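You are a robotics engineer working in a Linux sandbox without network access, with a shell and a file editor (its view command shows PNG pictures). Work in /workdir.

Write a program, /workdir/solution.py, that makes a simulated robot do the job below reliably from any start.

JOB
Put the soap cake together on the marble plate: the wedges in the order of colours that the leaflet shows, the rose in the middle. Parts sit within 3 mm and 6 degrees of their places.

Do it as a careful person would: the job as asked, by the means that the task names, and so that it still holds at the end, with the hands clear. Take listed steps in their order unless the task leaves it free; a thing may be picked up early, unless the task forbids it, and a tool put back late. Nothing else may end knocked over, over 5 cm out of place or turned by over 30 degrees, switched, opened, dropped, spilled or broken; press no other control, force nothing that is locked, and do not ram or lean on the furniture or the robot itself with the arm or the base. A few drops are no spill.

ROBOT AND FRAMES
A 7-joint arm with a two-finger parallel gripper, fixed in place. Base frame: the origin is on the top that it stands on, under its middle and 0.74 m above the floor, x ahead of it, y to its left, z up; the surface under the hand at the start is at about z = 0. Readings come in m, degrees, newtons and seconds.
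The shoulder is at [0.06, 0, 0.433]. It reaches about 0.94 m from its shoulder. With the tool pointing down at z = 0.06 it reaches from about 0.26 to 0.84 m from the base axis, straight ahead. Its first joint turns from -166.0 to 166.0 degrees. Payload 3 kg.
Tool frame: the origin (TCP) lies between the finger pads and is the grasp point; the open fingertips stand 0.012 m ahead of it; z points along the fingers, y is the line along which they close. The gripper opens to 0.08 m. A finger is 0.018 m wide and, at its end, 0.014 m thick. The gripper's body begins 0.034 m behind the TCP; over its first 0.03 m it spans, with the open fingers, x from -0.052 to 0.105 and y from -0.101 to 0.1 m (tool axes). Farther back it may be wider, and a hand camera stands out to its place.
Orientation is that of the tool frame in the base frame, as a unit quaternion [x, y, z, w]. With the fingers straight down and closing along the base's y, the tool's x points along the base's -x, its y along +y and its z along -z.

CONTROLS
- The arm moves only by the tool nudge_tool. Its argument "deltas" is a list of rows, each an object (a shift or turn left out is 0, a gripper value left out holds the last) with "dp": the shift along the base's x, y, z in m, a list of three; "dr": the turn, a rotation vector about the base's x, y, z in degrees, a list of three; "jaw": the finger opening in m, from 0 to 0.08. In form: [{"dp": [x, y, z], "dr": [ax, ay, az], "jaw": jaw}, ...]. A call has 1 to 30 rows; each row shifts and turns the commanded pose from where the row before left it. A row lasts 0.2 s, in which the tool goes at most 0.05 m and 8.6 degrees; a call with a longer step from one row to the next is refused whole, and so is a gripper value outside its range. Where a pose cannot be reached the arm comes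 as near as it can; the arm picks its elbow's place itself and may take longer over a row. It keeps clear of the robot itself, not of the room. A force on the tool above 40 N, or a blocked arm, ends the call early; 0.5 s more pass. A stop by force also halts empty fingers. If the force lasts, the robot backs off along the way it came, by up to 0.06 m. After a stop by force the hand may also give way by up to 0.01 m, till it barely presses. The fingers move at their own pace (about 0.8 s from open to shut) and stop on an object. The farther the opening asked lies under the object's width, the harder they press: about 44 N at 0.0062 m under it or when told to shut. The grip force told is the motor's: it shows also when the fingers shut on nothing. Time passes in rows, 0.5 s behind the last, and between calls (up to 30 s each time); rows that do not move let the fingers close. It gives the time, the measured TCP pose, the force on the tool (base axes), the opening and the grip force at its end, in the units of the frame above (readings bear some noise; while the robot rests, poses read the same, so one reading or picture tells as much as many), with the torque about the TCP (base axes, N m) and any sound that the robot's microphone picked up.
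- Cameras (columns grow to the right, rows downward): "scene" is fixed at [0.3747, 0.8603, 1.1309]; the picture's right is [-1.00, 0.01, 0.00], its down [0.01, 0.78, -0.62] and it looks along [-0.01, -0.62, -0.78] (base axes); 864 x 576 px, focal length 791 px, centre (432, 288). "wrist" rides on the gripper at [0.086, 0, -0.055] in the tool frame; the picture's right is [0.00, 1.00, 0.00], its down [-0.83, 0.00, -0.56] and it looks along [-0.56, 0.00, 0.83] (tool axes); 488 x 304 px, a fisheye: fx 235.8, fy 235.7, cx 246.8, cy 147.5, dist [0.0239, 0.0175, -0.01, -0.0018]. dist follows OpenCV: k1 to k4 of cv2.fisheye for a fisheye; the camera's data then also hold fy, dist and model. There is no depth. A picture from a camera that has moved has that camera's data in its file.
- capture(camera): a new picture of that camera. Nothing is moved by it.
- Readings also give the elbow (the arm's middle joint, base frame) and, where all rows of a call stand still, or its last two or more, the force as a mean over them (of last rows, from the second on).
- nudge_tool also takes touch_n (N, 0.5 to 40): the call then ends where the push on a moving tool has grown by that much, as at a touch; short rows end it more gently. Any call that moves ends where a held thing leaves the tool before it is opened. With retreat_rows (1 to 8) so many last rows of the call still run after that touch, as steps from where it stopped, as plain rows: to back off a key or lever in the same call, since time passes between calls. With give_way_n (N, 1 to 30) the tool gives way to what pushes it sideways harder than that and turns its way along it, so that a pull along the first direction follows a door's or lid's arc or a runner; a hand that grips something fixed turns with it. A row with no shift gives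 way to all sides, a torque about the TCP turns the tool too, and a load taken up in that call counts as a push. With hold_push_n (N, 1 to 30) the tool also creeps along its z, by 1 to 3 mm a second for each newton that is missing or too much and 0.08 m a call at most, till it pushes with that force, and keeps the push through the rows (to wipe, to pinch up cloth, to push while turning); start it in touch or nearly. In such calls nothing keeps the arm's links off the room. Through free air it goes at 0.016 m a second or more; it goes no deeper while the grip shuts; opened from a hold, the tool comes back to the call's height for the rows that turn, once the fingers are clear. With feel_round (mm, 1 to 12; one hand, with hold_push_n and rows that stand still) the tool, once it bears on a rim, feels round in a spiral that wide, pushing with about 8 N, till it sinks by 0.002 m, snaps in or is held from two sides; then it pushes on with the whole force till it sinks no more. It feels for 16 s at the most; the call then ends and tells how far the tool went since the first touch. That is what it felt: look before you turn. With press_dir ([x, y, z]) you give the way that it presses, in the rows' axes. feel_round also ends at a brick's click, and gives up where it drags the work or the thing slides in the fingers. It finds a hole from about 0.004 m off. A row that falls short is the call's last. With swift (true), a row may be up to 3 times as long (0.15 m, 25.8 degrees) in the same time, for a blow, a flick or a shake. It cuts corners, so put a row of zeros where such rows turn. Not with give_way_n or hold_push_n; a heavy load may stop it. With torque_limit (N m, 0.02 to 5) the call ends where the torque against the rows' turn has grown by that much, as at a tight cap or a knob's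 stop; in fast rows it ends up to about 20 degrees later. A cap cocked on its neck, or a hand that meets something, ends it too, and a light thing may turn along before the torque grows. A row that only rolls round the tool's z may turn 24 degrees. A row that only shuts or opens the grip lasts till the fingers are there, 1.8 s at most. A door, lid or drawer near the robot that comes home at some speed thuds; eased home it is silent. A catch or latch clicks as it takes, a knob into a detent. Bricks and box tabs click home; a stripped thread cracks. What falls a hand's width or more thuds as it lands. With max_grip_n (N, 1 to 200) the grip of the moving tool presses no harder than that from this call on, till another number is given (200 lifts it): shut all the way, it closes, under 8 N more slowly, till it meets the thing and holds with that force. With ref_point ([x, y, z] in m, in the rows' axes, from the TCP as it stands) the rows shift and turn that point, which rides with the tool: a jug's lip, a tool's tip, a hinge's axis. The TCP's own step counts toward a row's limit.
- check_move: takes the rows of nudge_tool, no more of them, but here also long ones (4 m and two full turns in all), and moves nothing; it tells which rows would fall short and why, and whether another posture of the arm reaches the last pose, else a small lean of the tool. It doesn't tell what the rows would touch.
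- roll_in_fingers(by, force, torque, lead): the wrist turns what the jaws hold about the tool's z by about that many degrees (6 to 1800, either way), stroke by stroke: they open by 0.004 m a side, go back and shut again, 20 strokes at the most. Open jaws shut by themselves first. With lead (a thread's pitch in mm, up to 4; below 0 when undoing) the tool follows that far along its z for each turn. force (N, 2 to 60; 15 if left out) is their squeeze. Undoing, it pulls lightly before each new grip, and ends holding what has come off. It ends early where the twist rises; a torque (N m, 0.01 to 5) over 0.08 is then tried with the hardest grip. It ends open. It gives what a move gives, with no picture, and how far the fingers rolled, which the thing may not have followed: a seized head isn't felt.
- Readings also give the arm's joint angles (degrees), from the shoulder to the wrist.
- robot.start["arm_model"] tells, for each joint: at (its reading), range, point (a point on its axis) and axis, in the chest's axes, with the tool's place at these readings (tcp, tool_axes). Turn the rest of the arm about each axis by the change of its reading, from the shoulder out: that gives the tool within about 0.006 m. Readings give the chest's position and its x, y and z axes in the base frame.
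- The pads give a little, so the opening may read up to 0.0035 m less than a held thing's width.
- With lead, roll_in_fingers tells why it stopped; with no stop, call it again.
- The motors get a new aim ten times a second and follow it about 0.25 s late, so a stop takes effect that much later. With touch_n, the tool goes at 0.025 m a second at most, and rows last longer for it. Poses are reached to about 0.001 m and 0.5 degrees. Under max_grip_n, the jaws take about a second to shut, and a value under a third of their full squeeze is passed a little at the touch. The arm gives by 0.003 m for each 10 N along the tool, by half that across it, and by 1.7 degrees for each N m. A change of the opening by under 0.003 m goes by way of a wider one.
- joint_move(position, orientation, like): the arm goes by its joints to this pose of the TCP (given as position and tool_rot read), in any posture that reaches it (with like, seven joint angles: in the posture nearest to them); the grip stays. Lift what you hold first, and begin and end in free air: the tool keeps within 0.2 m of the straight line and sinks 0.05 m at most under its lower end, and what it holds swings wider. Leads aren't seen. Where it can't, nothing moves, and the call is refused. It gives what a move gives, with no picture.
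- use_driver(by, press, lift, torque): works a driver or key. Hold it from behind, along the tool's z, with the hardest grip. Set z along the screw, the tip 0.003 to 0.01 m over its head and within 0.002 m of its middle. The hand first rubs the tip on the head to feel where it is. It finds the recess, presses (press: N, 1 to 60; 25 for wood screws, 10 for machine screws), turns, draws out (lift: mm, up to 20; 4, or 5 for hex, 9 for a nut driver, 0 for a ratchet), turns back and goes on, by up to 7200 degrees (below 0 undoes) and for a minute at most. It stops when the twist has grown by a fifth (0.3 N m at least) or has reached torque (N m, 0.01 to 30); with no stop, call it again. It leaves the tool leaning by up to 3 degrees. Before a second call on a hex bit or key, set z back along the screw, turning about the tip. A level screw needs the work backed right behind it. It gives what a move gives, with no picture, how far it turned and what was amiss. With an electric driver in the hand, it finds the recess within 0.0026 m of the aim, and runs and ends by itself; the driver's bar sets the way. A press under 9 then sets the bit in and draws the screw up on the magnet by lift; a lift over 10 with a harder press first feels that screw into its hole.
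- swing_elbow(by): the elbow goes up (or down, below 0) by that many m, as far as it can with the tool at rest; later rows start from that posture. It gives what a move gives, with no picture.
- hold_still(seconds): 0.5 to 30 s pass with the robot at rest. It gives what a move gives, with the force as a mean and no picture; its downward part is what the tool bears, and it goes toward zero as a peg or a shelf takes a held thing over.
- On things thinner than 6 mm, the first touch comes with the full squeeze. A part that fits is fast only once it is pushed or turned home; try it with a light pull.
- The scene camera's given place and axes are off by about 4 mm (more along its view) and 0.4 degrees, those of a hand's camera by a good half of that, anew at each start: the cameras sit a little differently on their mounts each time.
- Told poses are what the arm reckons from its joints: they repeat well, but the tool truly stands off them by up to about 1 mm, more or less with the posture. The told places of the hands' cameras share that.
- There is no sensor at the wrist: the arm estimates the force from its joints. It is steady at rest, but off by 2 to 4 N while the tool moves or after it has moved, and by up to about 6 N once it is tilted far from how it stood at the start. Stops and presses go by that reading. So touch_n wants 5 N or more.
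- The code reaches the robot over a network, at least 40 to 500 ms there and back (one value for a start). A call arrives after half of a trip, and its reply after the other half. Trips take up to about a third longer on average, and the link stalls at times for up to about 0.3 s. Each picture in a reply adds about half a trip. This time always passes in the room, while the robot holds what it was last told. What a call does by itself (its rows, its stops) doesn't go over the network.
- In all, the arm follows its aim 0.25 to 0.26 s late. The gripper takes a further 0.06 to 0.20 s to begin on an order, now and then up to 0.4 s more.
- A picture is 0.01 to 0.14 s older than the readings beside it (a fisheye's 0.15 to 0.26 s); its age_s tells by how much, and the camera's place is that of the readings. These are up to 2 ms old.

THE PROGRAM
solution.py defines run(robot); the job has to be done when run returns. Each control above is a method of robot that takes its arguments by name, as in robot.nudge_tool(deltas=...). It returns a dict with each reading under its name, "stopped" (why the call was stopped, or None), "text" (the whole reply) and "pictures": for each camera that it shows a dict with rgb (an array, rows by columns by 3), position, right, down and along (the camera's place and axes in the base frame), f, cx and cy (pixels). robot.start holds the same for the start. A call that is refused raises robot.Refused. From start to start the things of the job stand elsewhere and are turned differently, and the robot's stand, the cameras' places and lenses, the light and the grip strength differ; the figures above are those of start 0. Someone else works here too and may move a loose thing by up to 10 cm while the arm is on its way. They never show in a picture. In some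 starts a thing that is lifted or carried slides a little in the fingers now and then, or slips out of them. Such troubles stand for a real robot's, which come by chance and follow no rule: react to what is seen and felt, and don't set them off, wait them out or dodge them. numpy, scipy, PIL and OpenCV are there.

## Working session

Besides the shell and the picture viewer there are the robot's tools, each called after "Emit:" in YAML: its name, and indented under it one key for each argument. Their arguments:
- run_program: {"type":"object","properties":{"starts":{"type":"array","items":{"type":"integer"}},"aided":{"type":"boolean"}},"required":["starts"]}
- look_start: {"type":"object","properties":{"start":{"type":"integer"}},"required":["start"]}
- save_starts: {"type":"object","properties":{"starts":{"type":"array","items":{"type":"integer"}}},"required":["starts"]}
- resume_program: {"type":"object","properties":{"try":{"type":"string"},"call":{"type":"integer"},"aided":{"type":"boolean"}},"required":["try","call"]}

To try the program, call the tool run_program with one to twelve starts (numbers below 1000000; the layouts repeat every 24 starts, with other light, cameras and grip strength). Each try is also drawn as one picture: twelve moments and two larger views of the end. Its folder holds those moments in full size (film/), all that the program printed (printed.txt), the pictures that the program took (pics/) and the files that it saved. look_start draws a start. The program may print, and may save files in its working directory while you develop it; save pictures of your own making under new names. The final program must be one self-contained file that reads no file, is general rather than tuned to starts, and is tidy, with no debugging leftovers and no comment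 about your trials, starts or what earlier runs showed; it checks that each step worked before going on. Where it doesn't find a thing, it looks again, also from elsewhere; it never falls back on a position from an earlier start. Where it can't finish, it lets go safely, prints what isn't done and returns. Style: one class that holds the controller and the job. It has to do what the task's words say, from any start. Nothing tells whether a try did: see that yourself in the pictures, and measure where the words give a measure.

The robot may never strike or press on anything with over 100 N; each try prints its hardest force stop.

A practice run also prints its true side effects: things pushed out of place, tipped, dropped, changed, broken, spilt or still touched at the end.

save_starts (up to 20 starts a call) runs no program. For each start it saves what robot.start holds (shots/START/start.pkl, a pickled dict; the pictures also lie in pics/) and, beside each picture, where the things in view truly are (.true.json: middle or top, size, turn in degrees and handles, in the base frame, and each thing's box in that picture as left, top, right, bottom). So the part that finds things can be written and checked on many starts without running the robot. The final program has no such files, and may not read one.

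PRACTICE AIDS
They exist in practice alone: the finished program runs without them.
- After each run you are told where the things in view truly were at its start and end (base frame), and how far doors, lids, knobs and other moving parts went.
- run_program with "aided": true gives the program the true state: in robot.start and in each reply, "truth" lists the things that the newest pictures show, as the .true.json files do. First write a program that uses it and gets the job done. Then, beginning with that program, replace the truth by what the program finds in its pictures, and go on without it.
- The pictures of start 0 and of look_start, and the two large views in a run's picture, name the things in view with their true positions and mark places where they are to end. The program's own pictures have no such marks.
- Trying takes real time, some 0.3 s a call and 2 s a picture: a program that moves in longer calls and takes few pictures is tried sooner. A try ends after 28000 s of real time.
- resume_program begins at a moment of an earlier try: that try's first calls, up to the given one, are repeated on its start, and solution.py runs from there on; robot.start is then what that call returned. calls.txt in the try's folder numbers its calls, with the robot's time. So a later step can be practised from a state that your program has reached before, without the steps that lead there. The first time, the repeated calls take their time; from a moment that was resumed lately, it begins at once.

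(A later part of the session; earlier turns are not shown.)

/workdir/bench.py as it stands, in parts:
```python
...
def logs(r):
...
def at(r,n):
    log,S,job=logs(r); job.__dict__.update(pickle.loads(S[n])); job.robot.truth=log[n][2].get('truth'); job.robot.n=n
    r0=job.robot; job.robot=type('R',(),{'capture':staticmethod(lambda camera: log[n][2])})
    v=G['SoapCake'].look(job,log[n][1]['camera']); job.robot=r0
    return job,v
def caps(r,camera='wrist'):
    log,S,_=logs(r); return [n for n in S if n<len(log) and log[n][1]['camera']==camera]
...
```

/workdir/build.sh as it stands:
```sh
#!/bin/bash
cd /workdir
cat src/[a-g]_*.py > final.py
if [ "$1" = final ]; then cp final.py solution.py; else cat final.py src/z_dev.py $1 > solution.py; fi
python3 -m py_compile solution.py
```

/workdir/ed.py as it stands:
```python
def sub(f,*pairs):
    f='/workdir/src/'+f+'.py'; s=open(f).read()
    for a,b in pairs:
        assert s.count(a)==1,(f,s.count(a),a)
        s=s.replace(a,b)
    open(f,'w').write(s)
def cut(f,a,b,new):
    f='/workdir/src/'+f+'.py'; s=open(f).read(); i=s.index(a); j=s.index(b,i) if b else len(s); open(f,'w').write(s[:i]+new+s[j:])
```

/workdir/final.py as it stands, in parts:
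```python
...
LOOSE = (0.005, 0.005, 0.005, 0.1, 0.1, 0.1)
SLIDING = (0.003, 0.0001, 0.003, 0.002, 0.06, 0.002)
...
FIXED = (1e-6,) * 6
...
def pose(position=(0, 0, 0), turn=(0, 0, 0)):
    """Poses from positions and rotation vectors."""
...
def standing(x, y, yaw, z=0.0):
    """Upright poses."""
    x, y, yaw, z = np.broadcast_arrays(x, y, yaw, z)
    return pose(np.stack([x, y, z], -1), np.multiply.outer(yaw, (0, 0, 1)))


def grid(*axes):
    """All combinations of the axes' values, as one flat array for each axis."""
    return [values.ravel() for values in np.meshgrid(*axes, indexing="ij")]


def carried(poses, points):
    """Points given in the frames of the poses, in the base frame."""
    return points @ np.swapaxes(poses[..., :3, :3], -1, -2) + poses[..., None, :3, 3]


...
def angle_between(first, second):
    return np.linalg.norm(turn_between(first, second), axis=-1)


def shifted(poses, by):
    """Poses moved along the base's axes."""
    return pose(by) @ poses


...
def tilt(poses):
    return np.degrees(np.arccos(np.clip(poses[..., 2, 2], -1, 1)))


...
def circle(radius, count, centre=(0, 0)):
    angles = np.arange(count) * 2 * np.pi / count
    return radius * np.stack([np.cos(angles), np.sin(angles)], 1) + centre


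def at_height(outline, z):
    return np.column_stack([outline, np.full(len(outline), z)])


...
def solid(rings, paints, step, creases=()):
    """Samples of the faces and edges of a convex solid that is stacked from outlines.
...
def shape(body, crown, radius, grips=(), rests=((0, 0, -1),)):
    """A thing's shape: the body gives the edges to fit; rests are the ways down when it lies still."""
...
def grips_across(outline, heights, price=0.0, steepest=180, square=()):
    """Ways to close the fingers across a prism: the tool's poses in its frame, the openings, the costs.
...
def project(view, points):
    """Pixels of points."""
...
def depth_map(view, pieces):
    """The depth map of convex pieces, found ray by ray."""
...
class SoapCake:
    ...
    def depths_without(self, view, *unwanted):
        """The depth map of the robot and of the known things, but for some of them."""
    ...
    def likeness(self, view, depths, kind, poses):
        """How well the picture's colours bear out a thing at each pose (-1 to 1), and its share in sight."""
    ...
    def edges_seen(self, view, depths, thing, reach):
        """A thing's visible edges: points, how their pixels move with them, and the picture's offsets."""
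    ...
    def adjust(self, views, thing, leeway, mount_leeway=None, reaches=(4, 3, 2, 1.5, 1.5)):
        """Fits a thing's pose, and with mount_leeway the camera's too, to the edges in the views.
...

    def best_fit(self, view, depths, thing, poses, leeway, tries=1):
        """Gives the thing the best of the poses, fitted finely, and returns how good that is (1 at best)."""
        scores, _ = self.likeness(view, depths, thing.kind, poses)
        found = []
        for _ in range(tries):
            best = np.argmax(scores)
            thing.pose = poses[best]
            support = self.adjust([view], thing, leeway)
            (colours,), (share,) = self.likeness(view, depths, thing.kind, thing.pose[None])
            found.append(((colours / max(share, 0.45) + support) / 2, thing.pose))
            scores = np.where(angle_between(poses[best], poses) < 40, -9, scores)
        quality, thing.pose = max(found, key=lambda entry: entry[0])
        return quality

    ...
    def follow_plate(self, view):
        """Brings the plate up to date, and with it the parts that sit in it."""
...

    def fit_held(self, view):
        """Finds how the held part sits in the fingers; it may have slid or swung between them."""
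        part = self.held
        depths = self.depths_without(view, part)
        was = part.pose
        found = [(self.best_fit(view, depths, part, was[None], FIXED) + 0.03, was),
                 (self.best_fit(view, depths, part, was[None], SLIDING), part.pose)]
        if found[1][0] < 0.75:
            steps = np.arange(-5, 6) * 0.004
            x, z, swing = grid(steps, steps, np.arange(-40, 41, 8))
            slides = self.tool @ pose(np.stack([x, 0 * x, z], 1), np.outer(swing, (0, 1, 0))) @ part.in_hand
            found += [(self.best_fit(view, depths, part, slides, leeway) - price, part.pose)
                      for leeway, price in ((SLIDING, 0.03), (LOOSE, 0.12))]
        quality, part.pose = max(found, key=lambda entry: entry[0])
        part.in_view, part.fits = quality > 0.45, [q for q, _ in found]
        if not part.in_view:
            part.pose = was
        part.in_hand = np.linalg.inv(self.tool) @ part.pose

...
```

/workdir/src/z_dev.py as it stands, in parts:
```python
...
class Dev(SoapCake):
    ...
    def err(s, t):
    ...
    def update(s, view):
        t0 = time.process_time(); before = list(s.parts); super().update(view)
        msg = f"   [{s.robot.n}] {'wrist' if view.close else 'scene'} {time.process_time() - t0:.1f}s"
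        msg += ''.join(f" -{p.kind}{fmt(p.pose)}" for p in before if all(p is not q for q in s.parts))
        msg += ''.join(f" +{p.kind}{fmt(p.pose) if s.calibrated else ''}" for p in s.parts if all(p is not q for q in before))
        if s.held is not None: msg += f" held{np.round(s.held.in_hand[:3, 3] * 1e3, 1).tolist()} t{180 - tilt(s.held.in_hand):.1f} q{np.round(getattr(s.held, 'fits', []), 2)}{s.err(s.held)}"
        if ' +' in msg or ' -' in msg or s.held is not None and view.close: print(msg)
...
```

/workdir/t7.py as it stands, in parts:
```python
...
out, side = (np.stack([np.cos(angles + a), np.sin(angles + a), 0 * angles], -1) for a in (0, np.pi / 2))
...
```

```bash
cd /workdir && cp final.py old_final.py && python3 - <<'E'
from ed import *
sub('d_see',
 ('''    def best_fit(self, view, depths, thing, poses, leeway, tries=1):
        """Gives the thing the best of the poses, fitted finely, and returns how good that is (1 at best)."""
        scores, _ = self.likeness(view, depths, thing.kind, poses)
        found = []
        for _ in range(tries):
''','''    def best_fit(self, view, depths, thing, poses, leeway, tries=1, apart=0.024):
        """Gives the thing the best of the poses, fitted finely, and returns how good that is (1 at best).

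        Several tries begin at poses that lie some way apart.
        """
        scores, _ = self.likeness(view, depths, thing.kind, poses)
        marks = carried(poses, at_height(circle(self.shapes[thing.kind].radius, 4), 0.025))
        found = []
        for _ in range(min(tries, len(poses))):
'''),
 ('''            scores = np.where(angle_between(poses[best], poses) < 40, -9, scores)
''','''            scores = np.where(np.linalg.norm(marks - marks[best], axis=-1).max(1) < apart, -9, scores)
'''),
 ('tries=1, apart=0.024','tries=1, apart=0.02'),
)
cut('d_see','    def fit_held','        part.in_view, part.fits','''    def fit_held(self, view):
        """Finds how the held part sits in the fingers; it may have slid, swung or twisted between them."""
        part = self.held
        depths = self.depths_without(view, part)
        was = part.pose
        steps = np.arange(-6, 7) * 0.004
        x, z, swing = grid(steps, steps, np.arange(-40, 41, 8))
        slides = self.tool @ pose(np.stack([x, 0 * x, z], 1), np.outer(swing, (0, 1, 0))) @ part.in_hand
        twists = self.tool @ standing(0, 0, np.arange(-24, 25, 6)) @ part.in_hand
        found = [(self.best_fit(view, depths, part, was[None], FIXED) + 0.03, was)]
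        for poses, leeway, tries, price in ((was[None], SLIDING, 1, 0), (twists, LOOSE, 5, 0.1),
                                            (slides[np.abs(swing) < 10], SLIDING, 6, 0.03),
                                            (slides, SLIDING, 4, 0.06), (slides, LOOSE, 3, 0.14)):
            found.append((self.best_fit(view, depths, part, poses, leeway, tries, 0.002 + 0.003 * (len(poses) > 9)) - price, part.pose))
            if max(quality for quality, _ in found) > 0.78:
                break
        quality, part.pose = max(found, key=lambda entry: entry[0])
''')
E
./build.sh; cat > t19.py <<'E'
from bench import *
import sys,time
for r in sys.argv[1:]:
    log,S,_=logs(r)
    for n in caps(r):
        if pickle.loads(S[n])['held'] is None: continue
        job,v=at(r,n); t0=time.time(); job.fit_held(v); p=job.held
        print(r,n,p.kind,np.round(p.in_hand[:3,3]*1e3,1),f't{180-tilt(p.in_hand):.1f}',np.round(p.fits,2),job.err(p),f'{time.time()-t0:.1f}s')
E
python3 t19.py 016_start1 016_start5 016_start3
```

```text
016_start1 35 pink [ 0.3 -0.3 31. ] t0.4 [0.87 0.9 ]  err[0.4, -0.5, 0.2] 0.1d T0 0.0s
016_start1 58 pink [ 0.5 -0.1 31.8] t0.4 [0.89 0.89]  err[0.2, -0.2, -0.1] -0.4d T0 0.0s
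016_start1 94 purple [ 0.  -0.3 31.8] t0.0 [0.77 0.9 ]  err[1.2, -0.5, -0.6] -0.9d T0 0.0s
016_start1 117 purple [ 3.  -7.2 57.5] t0.8 [0.43 0.5  0.59 0.48 0.45 0.45]  err[-0.5, -1.2, -0.1] -0.4d T0 0.5s
016_start1 144 purple [ 0.2  0.  31.4] t0.5 [0.91 0.89]  err[-0.7, -0.5, 0.2] -0.3d T0 0.0s
016_start1 166 purple [-0.  -0.1 31.5] t0.2 [0.88 0.89]  err[-0.5, -0.8, -0.0] -0.7d T0 0.0s
016_start1 202 yellow [-0.1 -0.4 31.5] t0.4 [0.78 0.9 ]  err[-0.0, -0.4, 0.5] 0.3d T0 0.0s
016_start1 225 yellow [-0.6 -0.2 31.8] t0.7 [0.85 0.89]  err[-0.0, -1.0, 0.1] 0.2d T0 0.0s
016_start1 247 black [-0.9 -0.1 32.8] t0.6 [0.58 0.68 0.59 0.66 0.26 0.2 ]  err[0.2, -1.4, -0.7] 0.1d T1 0.4s
016_start1 274 black [10.7  0.  34.2] t28.3 [0.83 0.84]  err[1.6, 0.3, -0.6] -1.0d T1 0.0s
016_start1 324 black [-0.2 -0.2 30.8] t0.9 [0.81 0.82]  err[-0.0, -0.8, 0.6] 0.1d T0 0.0s
016_start1 349 rose [ 0.7 -0.2 60.8] t0.9 [0.72 0.75 0.66 0.72 0.69 0.62]  err[-0.3, 0.3, 1.7] 125.5d T1 0.5s
016_start1 387 rose [ 1.4  1.2 64.3] t1.9 [0.48 0.55 0.75 0.52 0.41 0.26]  err[-0.7, -1.6, 1.5] 98.8d T1 0.5s
016_start1 407 rose [ 0.4 -0.3 61.3] t0.8 [0.59 0.79]  err[-0.5, -1.7, 0.9] 122.5d T0 0.0s
016_start5 40 pink [-0.5 -0.1 31.7] t0.6 [0.83 0.9 ]  err[0.7, 0.7, -0.2] -0.5d T0 0.0s
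016_start5 66 pink [39.7  4.8 43.2] t44.4 [0.59 0.65 0.64 0.69 0.66 0.67]  err[-5.0, -4.2, 2.5] 8.0d T0 0.4s
016_start5 69 pink [40.3  4.9 42.5] t44.7 [0.69 0.71 0.62 0.68 0.65 0.65]  err[-5.2, -4.9, 1.8] 7.9d T5 0.4s
016_start5 91 pink [-0.7 -0.1 31.9] t0.9 [0.96 0.97]  err[0.3, 0.8, 0.6] 0.2d T0 0.0s
016_start5 112 purple [-0.2  0.  32. ] t0.1 [0.93 0.91]  err[0.5, 1.0, -0.5] 0.1d T0 0.0s
016_start5 136 purple [-0.8  0.  32.4] t0.3 [0.92 0.88]  err[-0.1, -0.6, -0.0] 0.2d T0 0.0s
016_start5 160 yellow [-0.8  0.  32.3] t0.3 [0.95 0.9 ]  err[0.1, 0.0, 0.0] -0.5d T0 0.0s
016_start5 182 yellow [-0.8  0.  32. ] t0.3 [0.86 0.88]  err[0.9, -0.2, 0.1] -0.4d T0 0.0s
016_start5 214 black [-1.5 -0.  32.8] t0.3 [0.89 0.89]  err[1.2, 0.2, -0.4] 0.2d T0 0.0s
016_start5 239 black [16.6  0.  29.5] t28.2 [0.73 0.79]  err[0.8, 1.3, 0.7] 0.1d T0 0.0s
016_start5 244 black [26.7 -0.1 40.4] t27.9 [0.35 0.52 0.43 0.79]  err[1.3, 1.0, 0.7] -1.1d T0 0.1s
016_start5 247 black [26.8 -0.2 40.4] t27.9 [0.55 0.54 0.44 0.79]  err[1.1, 1.3, -0.0] -1.1d T2 0.1s
016_start5 266 black [-0.3 -0.1 31.4] t0.6 [0.69 0.8 ]  err[-0.1, -0.2, 0.0] 0.2d T0 0.0s
016_start5 287 rose [-0.3 -0.  62. ] t0.0 [0.78 0.77]  err[0.3, -0.5, 1.4] -131.3d T1 0.0s
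016_start3 32 pink [-0.2 -0.3 31.7] t0.5 [0.8 0.9]  err[-0.3, -0.5, 0.2] 0.5d T0 0.0s
016_start3 54 pink [-0.6 -0.1 32.2] t0.4 [0.88 0.9 ]  err[0.0, -0.1, -0.0] -0.5d T0 0.0s
016_start3 85 purple [ 0.4  7.8 57.6] t0.4 [0.62 0.62 0.52 0.58 0.55 0.44]  err[0.1, -0.4, -0.2] 0.3d T0 0.5s
016_start3 111 purple [ 4.  -0.1 33.3] t8.6 [0.67 0.77 0.69 0.76 0.73 0.65]  err[1.2, 0.3, -0.7] -0.0d T0 0.4s
016_start3 131 purple [ 0.  -0.1 31.6] t0.5 [0.89 0.89]  err[0.9, -0.4, 0.5] -0.3d T0 0.0s
016_start3 152 yellow [-0.3 -0.  31.7] t0.7 [0.88 0.89]  err[0.3, 0.4, 0.3] -0.2d T0 0.0s
016_start3 174 yellow [ 0.5  0.  31.9] t0.3 [0.9  0.89]  err[0.4, 0.0, -0.6] -0.1d T0 0.0s
016_start3 199 black [-0.3 -0.2 31.3] t1.4 [0.8  0.89]  err[0.2, -0.1, 0.1] 0.6d T0 0.0s
016_start3 221 black [-1.  -0.1 32. ] t1.1 [0.81 0.96]  err[0.5, -0.8, 0.1] -0.5d T0 0.0s
016_start3 244 rose [ 0.5  0.  61.3] t0.4 [0.85 0.84]  err[-0.1, -0.3, 1.3] 8.4d T0 0.0s
```

```bash
cd /workdir && python3 - <<'E'
from ed import *
sub('d_see',('twists = self.tool @ standing(0, 0, np.arange(-24, 25, 6)) @ part.in_hand','twists = self.tool @ pose(turn=np.outer(np.arange(-24, 25, 6), part.in_hand[:3, 2])) @ part.in_hand'))
E
./build.sh; python3 t19.py 016_start5 | grep " 6[69] "; cat > t20.py <<'E'
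from bench import *
import sys,time
def variants(job):
    f=job.shapes['rose']; return f
for crease in (0,1):
  for r in ('016_start1','016_start5','016_start3'):
    log,S,job=logs(r)
    if crease:
        body = solid([(circle(r_, 36), z) for r_, z in ((0.025, 0.008), (0.026, 0.010), (0.026, 0.044), (0.0245, 0.0465))],("cream",) * 4, 0.006,creases=(2,))
        job.shapes['rose'].edges=[np.array(c) for c in zip(*body.edges)]
    for n in caps(r):
        st=pickle.loads(S[n]); T=log[n][2]['truth']; T=T['things'] if isinstance(T,dict) else T
        if not any('rose' in x['name'] and x['centre'][2]==0.052 for x in T) or st['held'] is not None: continue
        job,v=at(r,n); job.follow_plate(v); p=[p for p in job.parts if p.kind=='rose'][0]
        place=job.plate.pose@job.seats[8]; d=job.depths_without(v,p); out=[]
        for dz in (-.008,-.004,0,.004,.008):
            p.pose=shifted(place,(0,0,dz)); sup=job.adjust([v],p,(0.0006,0.0006,0.0002,.005,.005,1e-6))
            (c,),(sh,)=job.likeness(v,d,'rose',p.pose[None]); out.append(f'{c/sh:.2f}/{sup:.2f}/{sh:.2f}')
        print(crease,r,n,out)
E
python3 t20.py
```

```text
016_start5 66 pink [33.8  3.5 50.7] t40.3 [0.59 0.65 0.75 0.69 0.66 0.67]  err[0.3, 1.0, 0.6] 0.7d T0 0.5s
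016_start5 69 pink [33.7  3.5 50.9] t40.1 [0.69 0.71 0.72 0.68 0.65 0.65]  err[0.7, 1.0, 0.3] 0.1d T5 0.4s
0 016_start1 355 ['0.47/0.55/0.88', '0.42/0.68/0.89', '0.36/0.77/0.90', '0.37/1.00/0.92', '0.30/0.72/0.93']
0 016_start1 361 ['0.43/0.00/0.87', '0.49/0.38/0.90', '0.39/0.56/0.91', '0.39/0.88/0.92', '0.37/0.76/0.93']
0 016_start1 365 ['0.51/0.00/0.87', '0.48/0.00/0.89', '0.42/0.49/0.90', '0.42/0.98/0.92', '0.42/0.54/0.93']
0 016_start1 368 ['0.44/0.45/0.90', '0.37/0.41/0.91', '0.42/0.70/0.92', '0.35/0.88/0.94', '0.34/0.66/0.94']
0 016_start1 372 ['0.51/0.47/0.85', '0.50/0.55/0.86', '0.49/0.65/0.88', '0.45/1.00/0.89', '0.44/0.71/0.92']
0 016_start1 374 ['0.53/0.44/0.85', '0.53/0.45/0.86', '0.49/0.57/0.88', '0.44/1.00/0.89', '0.45/0.77/0.92']
0 016_start1 377 ['0.45/0.40/0.87', '0.42/0.61/0.89', '0.43/0.77/0.91', '0.40/1.00/0.92', '0.36/0.81/0.93']
0 016_start1 380 ['0.51/0.57/0.83', '0.55/0.47/0.84', '0.48/0.57/0.86', '0.46/1.00/0.88', '0.46/0.76/0.90']
0 016_start1 413 ['0.43/0.65/0.90', '0.44/0.70/0.91', '0.47/0.81/0.92', '0.40/1.00/0.93', '0.39/0.73/0.94']
0 016_start1 418 ['0.50/0.00/0.88', '0.47/0.00/0.88', '0.40/0.35/0.90', '0.36/0.86/0.92', '0.39/0.68/0.92']
0 016_start1 422 ['0.52/0.00/0.87', '0.51/0.38/0.88', '0.47/0.44/0.90', '0.41/0.92/0.92', '0.41/0.67/0.93']
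0 016_start5 293 ['0.45/0.41/0.88', '0.47/0.41/0.90', '0.40/0.62/0.91', '0.35/0.96/0.92', '0.34/0.70/0.93']
0 016_start5 297 ['0.44/0.57/0.87', '0.47/0.40/0.89', '0.41/0.61/0.89', '0.31/1.00/0.91', '0.33/0.64/0.93']
0 016_start5 301 ['0.48/0.40/0.88', '0.52/0.48/0.89', '0.42/0.56/0.90', '0.39/0.96/0.91', '0.35/0.70/0.93']
0 016_start3 250 ['0.44/0.51/0.89', '0.47/0.68/0.89', '0.42/0.83/0.91', '0.35/1.00/0.93', '0.33/0.59/0.94']
0 016_start3 255 ['0.48/0.40/0.87', '0.46/0.46/0.89', '0.39/0.50/0.90', '0.35/0.92/0.91', '0.31/0.66/0.93']
0 016_start3 259 ['0.45/0.45/0.88', '0.40/0.51/0.89', '0.39/0.57/0.90', '0.33/0.92/0.91', '0.29/0.62/0.93']
1 016_start1 355 ['0.46/0.52/0.88', '0.42/0.70/0.91', '0.38/0.76/0.91', '0.37/1.00/0.92', '0.29/0.78/0.92']
1 016_start1 361 ['0.44/0.40/0.88', '0.45/0.39/0.89', '0.39/0.64/0.92', '0.40/0.93/0.92', '0.36/0.69/0.92']
1 016_start1 365 ['0.50/0.00/0.87', '0.50/0.30/0.89', '0.44/0.62/0.91', '0.41/0.99/0.92', '0.36/0.64/0.92']
1 016_start1 368 ['0.44/0.45/0.90', '0.36/0.44/0.92', '0.42/0.73/0.93', '0.35/0.91/0.94', '0.33/0.59/0.94']
1 016_start1 372 ['0.51/0.43/0.85', '0.51/0.42/0.88', '0.49/0.64/0.89', '0.45/0.91/0.89', '0.44/0.70/0.91']
1 016_start1 374 ['0.53/0.41/0.85', '0.53/0.46/0.87', '0.51/0.66/0.89', '0.46/0.98/0.89', '0.45/0.70/0.91']
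1 016_start1 377 ['0.46/0.36/0.87', '0.48/0.70/0.91', '0.46/0.78/0.91', '0.41/1.00/0.92', '0.40/0.74/0.92']
1 016_start1 380 ['0.51/0.56/0.83', '0.55/0.56/0.86', '0.49/0.71/0.87', '0.44/0.93/0.88', '0.48/0.74/0.89']
1 016_start1 413 ['0.43/0.61/0.90', '0.51/0.62/0.92', '0.46/0.90/0.93', '0.43/0.98/0.93', '0.36/0.63/0.93']
1 016_start1 418 ['0.48/0.41/0.87', '0.51/0.36/0.88', '0.40/0.63/0.91', '0.37/0.95/0.92', '0.38/0.69/0.92']
1 016_start1 422 ['0.51/0.40/0.87', '0.53/0.42/0.90', '0.46/0.67/0.92', '0.42/0.92/0.92', '0.38/0.57/0.92']
1 016_start5 293 ['0.45/0.43/0.88', '0.44/0.60/0.91', '0.37/0.74/0.91', '0.33/1.00/0.92', '0.31/0.79/0.92']
1 016_start5 297 ['0.45/0.45/0.87', '0.43/0.73/0.91', '0.38/0.71/0.91', '0.32/1.00/0.91', '0.27/0.72/0.92']
1 016_start5 301 ['0.48/0.43/0.88', '0.43/0.62/0.91', '0.42/0.76/0.91', '0.39/0.98/0.91', '0.34/0.73/0.92']
1 016_start3 250 ['0.45/0.60/0.88', '0.43/0.53/0.92', '0.37/0.88/0.92', '0.38/1.00/0.93', '0.32/0.74/0.93']
1 016_start3 255 ['0.45/0.54/0.87', '0.45/0.52/0.90', '0.40/0.78/0.90', '0.34/0.95/0.91', '0.29/0.69/0.92']
1 016_start3 259 ['0.46/0.40/0.88', '0.44/0.49/0.89', '0.40/0.73/0.91', '0.35/0.95/0.91', '0.28/0.60/0.91']
```

```bash
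cd /workdir && cat > t21.py <<'E'
from bench import *
import sys,time
cases=[]
for r in ('016_start1','016_start5','016_start3'):
    log,S,job=logs(r)
    for n in caps(r):
        T=log[n][2]['truth']; T=T['things'] if isinstance(T,dict) else T
        x=[x for x in T if 'rose' in x['name']]
        if not x or x[0]['tilt']>0 or n>365: continue
        x=x[0]; st=pickle.loads(S[n])
        if np.linalg.norm(st['tool'][:2,3]-x['centre'][:2])>0.13 or not st['calibrated']: continue
        job,v=at(r,n); p=[p for p in job.parts if p.kind=='rose'][0]
        p.pose=standing(*x['centre'][:2],0,x['centre'][2]-.036)
        cases.append((r,n,v,job.depths_without(v,p),p,job,job.held is p,x['centre'][2]))
print(x['size'],[(c[1],c[7]) for c in cases])
ims=[]
def score(rings,verbose=False):
    body=solid([(circle(a,36),z) for a,z in rings],("cream",)*4,0.006); E=[np.array(c) for c in zip(*body.edges)]; tot=[]
    for r,n,v,d,p,job,h,z in cases:
        job.shapes['rose'].edges=E; was=p.pose; job.parts=[p]; job.held=None
        v0=v.depths; v.depths=d; pl,lf=job.plate,job.leaflet; job.plate=job.leaflet=None
        s=job.adjust([v],p,(0.002,0.002,0.0001,.001,.001,1e-6)); 
        pts,sl,off,tr=job.edges_seen(v,np.minimum(d,depth_map(v,[carried(p.pose,job.shapes['rose'].solids[1].corners)])),p,2)
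        tot.append(np.sum(tr*np.exp(-(off/.6)**2))/max(len(tr),1))
        p.pose=was; v.depths=v0; job.plate,job.leaflet=pl,lf
    if verbose: print(np.round(tot,2))
    return np.mean(tot)
P=np.array([0.025,0.008,0.026,0.010,0.044,0.0245,0.0465])
mk=lambda P:((P[0],P[1]),(P[2],P[3]),(P[2],P[4]),(P[5],P[6]))
best=score(mk(P),True); print(best)
for step in (0.002,0.001,0.0005):
  for rep in range(2):
    for d in list(np.eye(7))+[np.array([0,0,0,0,1,0,1]),np.array([0,1,0,1,0,0,0]),np.array([1,0,1,0,0,1,0])]:
        for sg in (1,-1):
            Q=P+sg*step*d
            if Q[0]>Q[2] or Q[5]>Q[2] or Q[1]>=Q[3]-1e-4 or Q[4]>=Q[6]-1e-4: continue
            s=score(mk(Q))
            if s>best: best,P=s,Q
  print(step,best,P.round(4),flush=True)
score(mk(P),True)
E
time python3 t21.py
```

```text
[0.052, 0.052, 0.072] [(47, 0.036), (51, 0.036), (336, 0.036), (340, 0.036), (355, 0.052), (361, 0.052), (365, 0.052), (66, 0.036), (69, 0.036), (74, 0.036), (239, 0.036), (244, 0.036), (247, 0.036), (252, 0.036), (256, 0.036), (259, 0.036), (276, 0.036), (280, 0.036), (293, 0.052), (297, 0.052), (301, 0.052), (111, 0.036), (116, 0.036), (120, 0.036), (123, 0.036), (233, 0.036), (237, 0.036), (244, 0.145), (250, 0.052), (255, 0.052), (259, 0.052)]
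[0.84 0.75 0.75 0.7  0.62 0.46 0.39 0.62 0.82 0.81 0.88 0.85 0.08 0.
 0.93 0.83 0.78 0.68 0.41 0.51 0.51 0.72 0.74 0.71 0.63 0.73 0.71 0.7
 0.67 0.5  0.4 ]
0.6359860591684857
0.002 0.8401053322731274 [0.021  0.008  0.026  0.012  0.048  0.0245 0.0505]
0.001 0.8571654953847101 [0.021  0.008  0.026  0.012  0.047  0.0235 0.0505]
0.0005 0.8577279974580724 [0.021  0.008  0.026  0.012  0.047  0.0235 0.05  ]
[0.96 0.96 0.89 0.9  0.86 0.7  0.86 0.94 0.94 0.91 0.96 0.95 0.18 0.6
 0.96 0.95 0.94 0.97 0.67 0.84 0.85 0.96 0.94 0.97 0.81 0.9  0.95 0.79
 0.86 0.87 0.77]
real	0m26.595s
user	0m27.286s
sys	0m0.571s
```

```bash
cd /workdir && cat > t22.py <<'E'
exec(open('t21.py').read().split('ims=[]')[0])
body = solid([(circle(r, 36), z) for r, z in ((0.021, 0.008), (0.026, 0.012), (0.026, 0.047), (0.0235, 0.05))],("cream",) * 4, 0.006)
def score(P,verbose=False):
    bloom=solid([(circle(r, 12), z) for r, z in ((P[0],0.05),(P[1],P[2]),(P[3],P[4]))],("body",)*3,0.005)
    f=shape(body,[bloom],0.026,[grips0]); out=[]
    for r,n,v,d,p,job,h,z in cases:
        job.shapes['rose']=f
        (c,),(sh,)=job.likeness(v,d,'rose',p.pose[None]); out.append(c/max(sh,.45))
    if verbose: print(np.round(out,2))
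    return np.mean(out)
grips0=grips_across(circle(0.0205, 48), (0.050,), steepest=50)
for P in ([.017,.0205,.058,.0205,.069],[.017,.0205,.06,.0205,.072],[.017,.0205,.06,.017,.069],[.019,.0205,.06,.016,.07],[.019,.020,.062,.012,.072]): print(P,score(P,True))
r,n,v,d,p,job,h,z=cases[-2]
ims=[]
for i in (-2,16,26):
    r,n,v,d,p,job,h,z=cases[i]
    c=project(v,p.pose[:3,3]+(0,0,.045)).astype(int)
    cr=lambda im: cv2.resize(np.pad(im,((80,80),(80,80),(0,0)))[c[1]:c[1]+160,c[0]:c[0]+160],None,fx=2,fy=2)
    ims.append(np.vstack([cr(v.rgb[...,::-1]),cr(np.dstack([v.maps['grey'],v.maps['pink'],v.maps['rose']])*255)]))
cv2.imwrite('v/a.png',np.hstack(ims))
E
python3 t22.py | tail -n +2
```

```text
[0.55 0.67 0.41 0.53 0.34 0.42 0.42 0.69 0.67 0.66 0.6  0.58 0.32 0.12
 0.49 0.59 0.43 0.55 0.4  0.37 0.44 0.65 0.66 0.61 0.73 0.42 0.55 0.68
 0.38 0.42 0.38]
[0.017, 0.0205, 0.058, 0.0205, 0.069] 0.5071367460536891
[0.52 0.65 0.36 0.47 0.34 0.41 0.38 0.65 0.62 0.61 0.56 0.55 0.24 0.1
 0.47 0.6  0.4  0.5  0.4  0.34 0.41 0.6  0.61 0.58 0.7  0.39 0.54 0.7
 0.37 0.4  0.35]
[0.017, 0.0205, 0.06, 0.0205, 0.072] 0.4781964797130412
[0.63 0.69 0.49 0.61 0.45 0.45 0.49 0.75 0.68 0.67 0.63 0.62 0.33 0.17
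 0.55 0.63 0.54 0.62 0.49 0.46 0.55 0.72 0.72 0.69 0.75 0.53 0.65 0.7
 0.49 0.49 0.46]
[0.017, 0.0205, 0.06, 0.017, 0.069] 0.5714287143823222
[0.59 0.7  0.47 0.58 0.41 0.45 0.46 0.71 0.68 0.67 0.61 0.58 0.33 0.14
 0.5  0.61 0.52 0.58 0.48 0.43 0.52 0.69 0.7  0.68 0.74 0.48 0.61 0.69
 0.44 0.47 0.4 ]
[0.019, 0.0205, 0.06, 0.016, 0.07] 0.5455325008480246
[0.62 0.7  0.5  0.64 0.44 0.46 0.48 0.73 0.71 0.68 0.63 0.61 0.32 0.16
 0.55 0.63 0.55 0.63 0.5  0.49 0.53 0.72 0.71 0.69 0.75 0.51 0.64 0.71
 0.49 0.5  0.46]
[0.019, 0.02, 0.062, 0.012, 0.072] 0.5724910507942912[ WARN:0@3.377] global loadsave.cpp:1063 imwrite_ Unsupported depth image for selected encoder is fallbacked to CV_8U.
```

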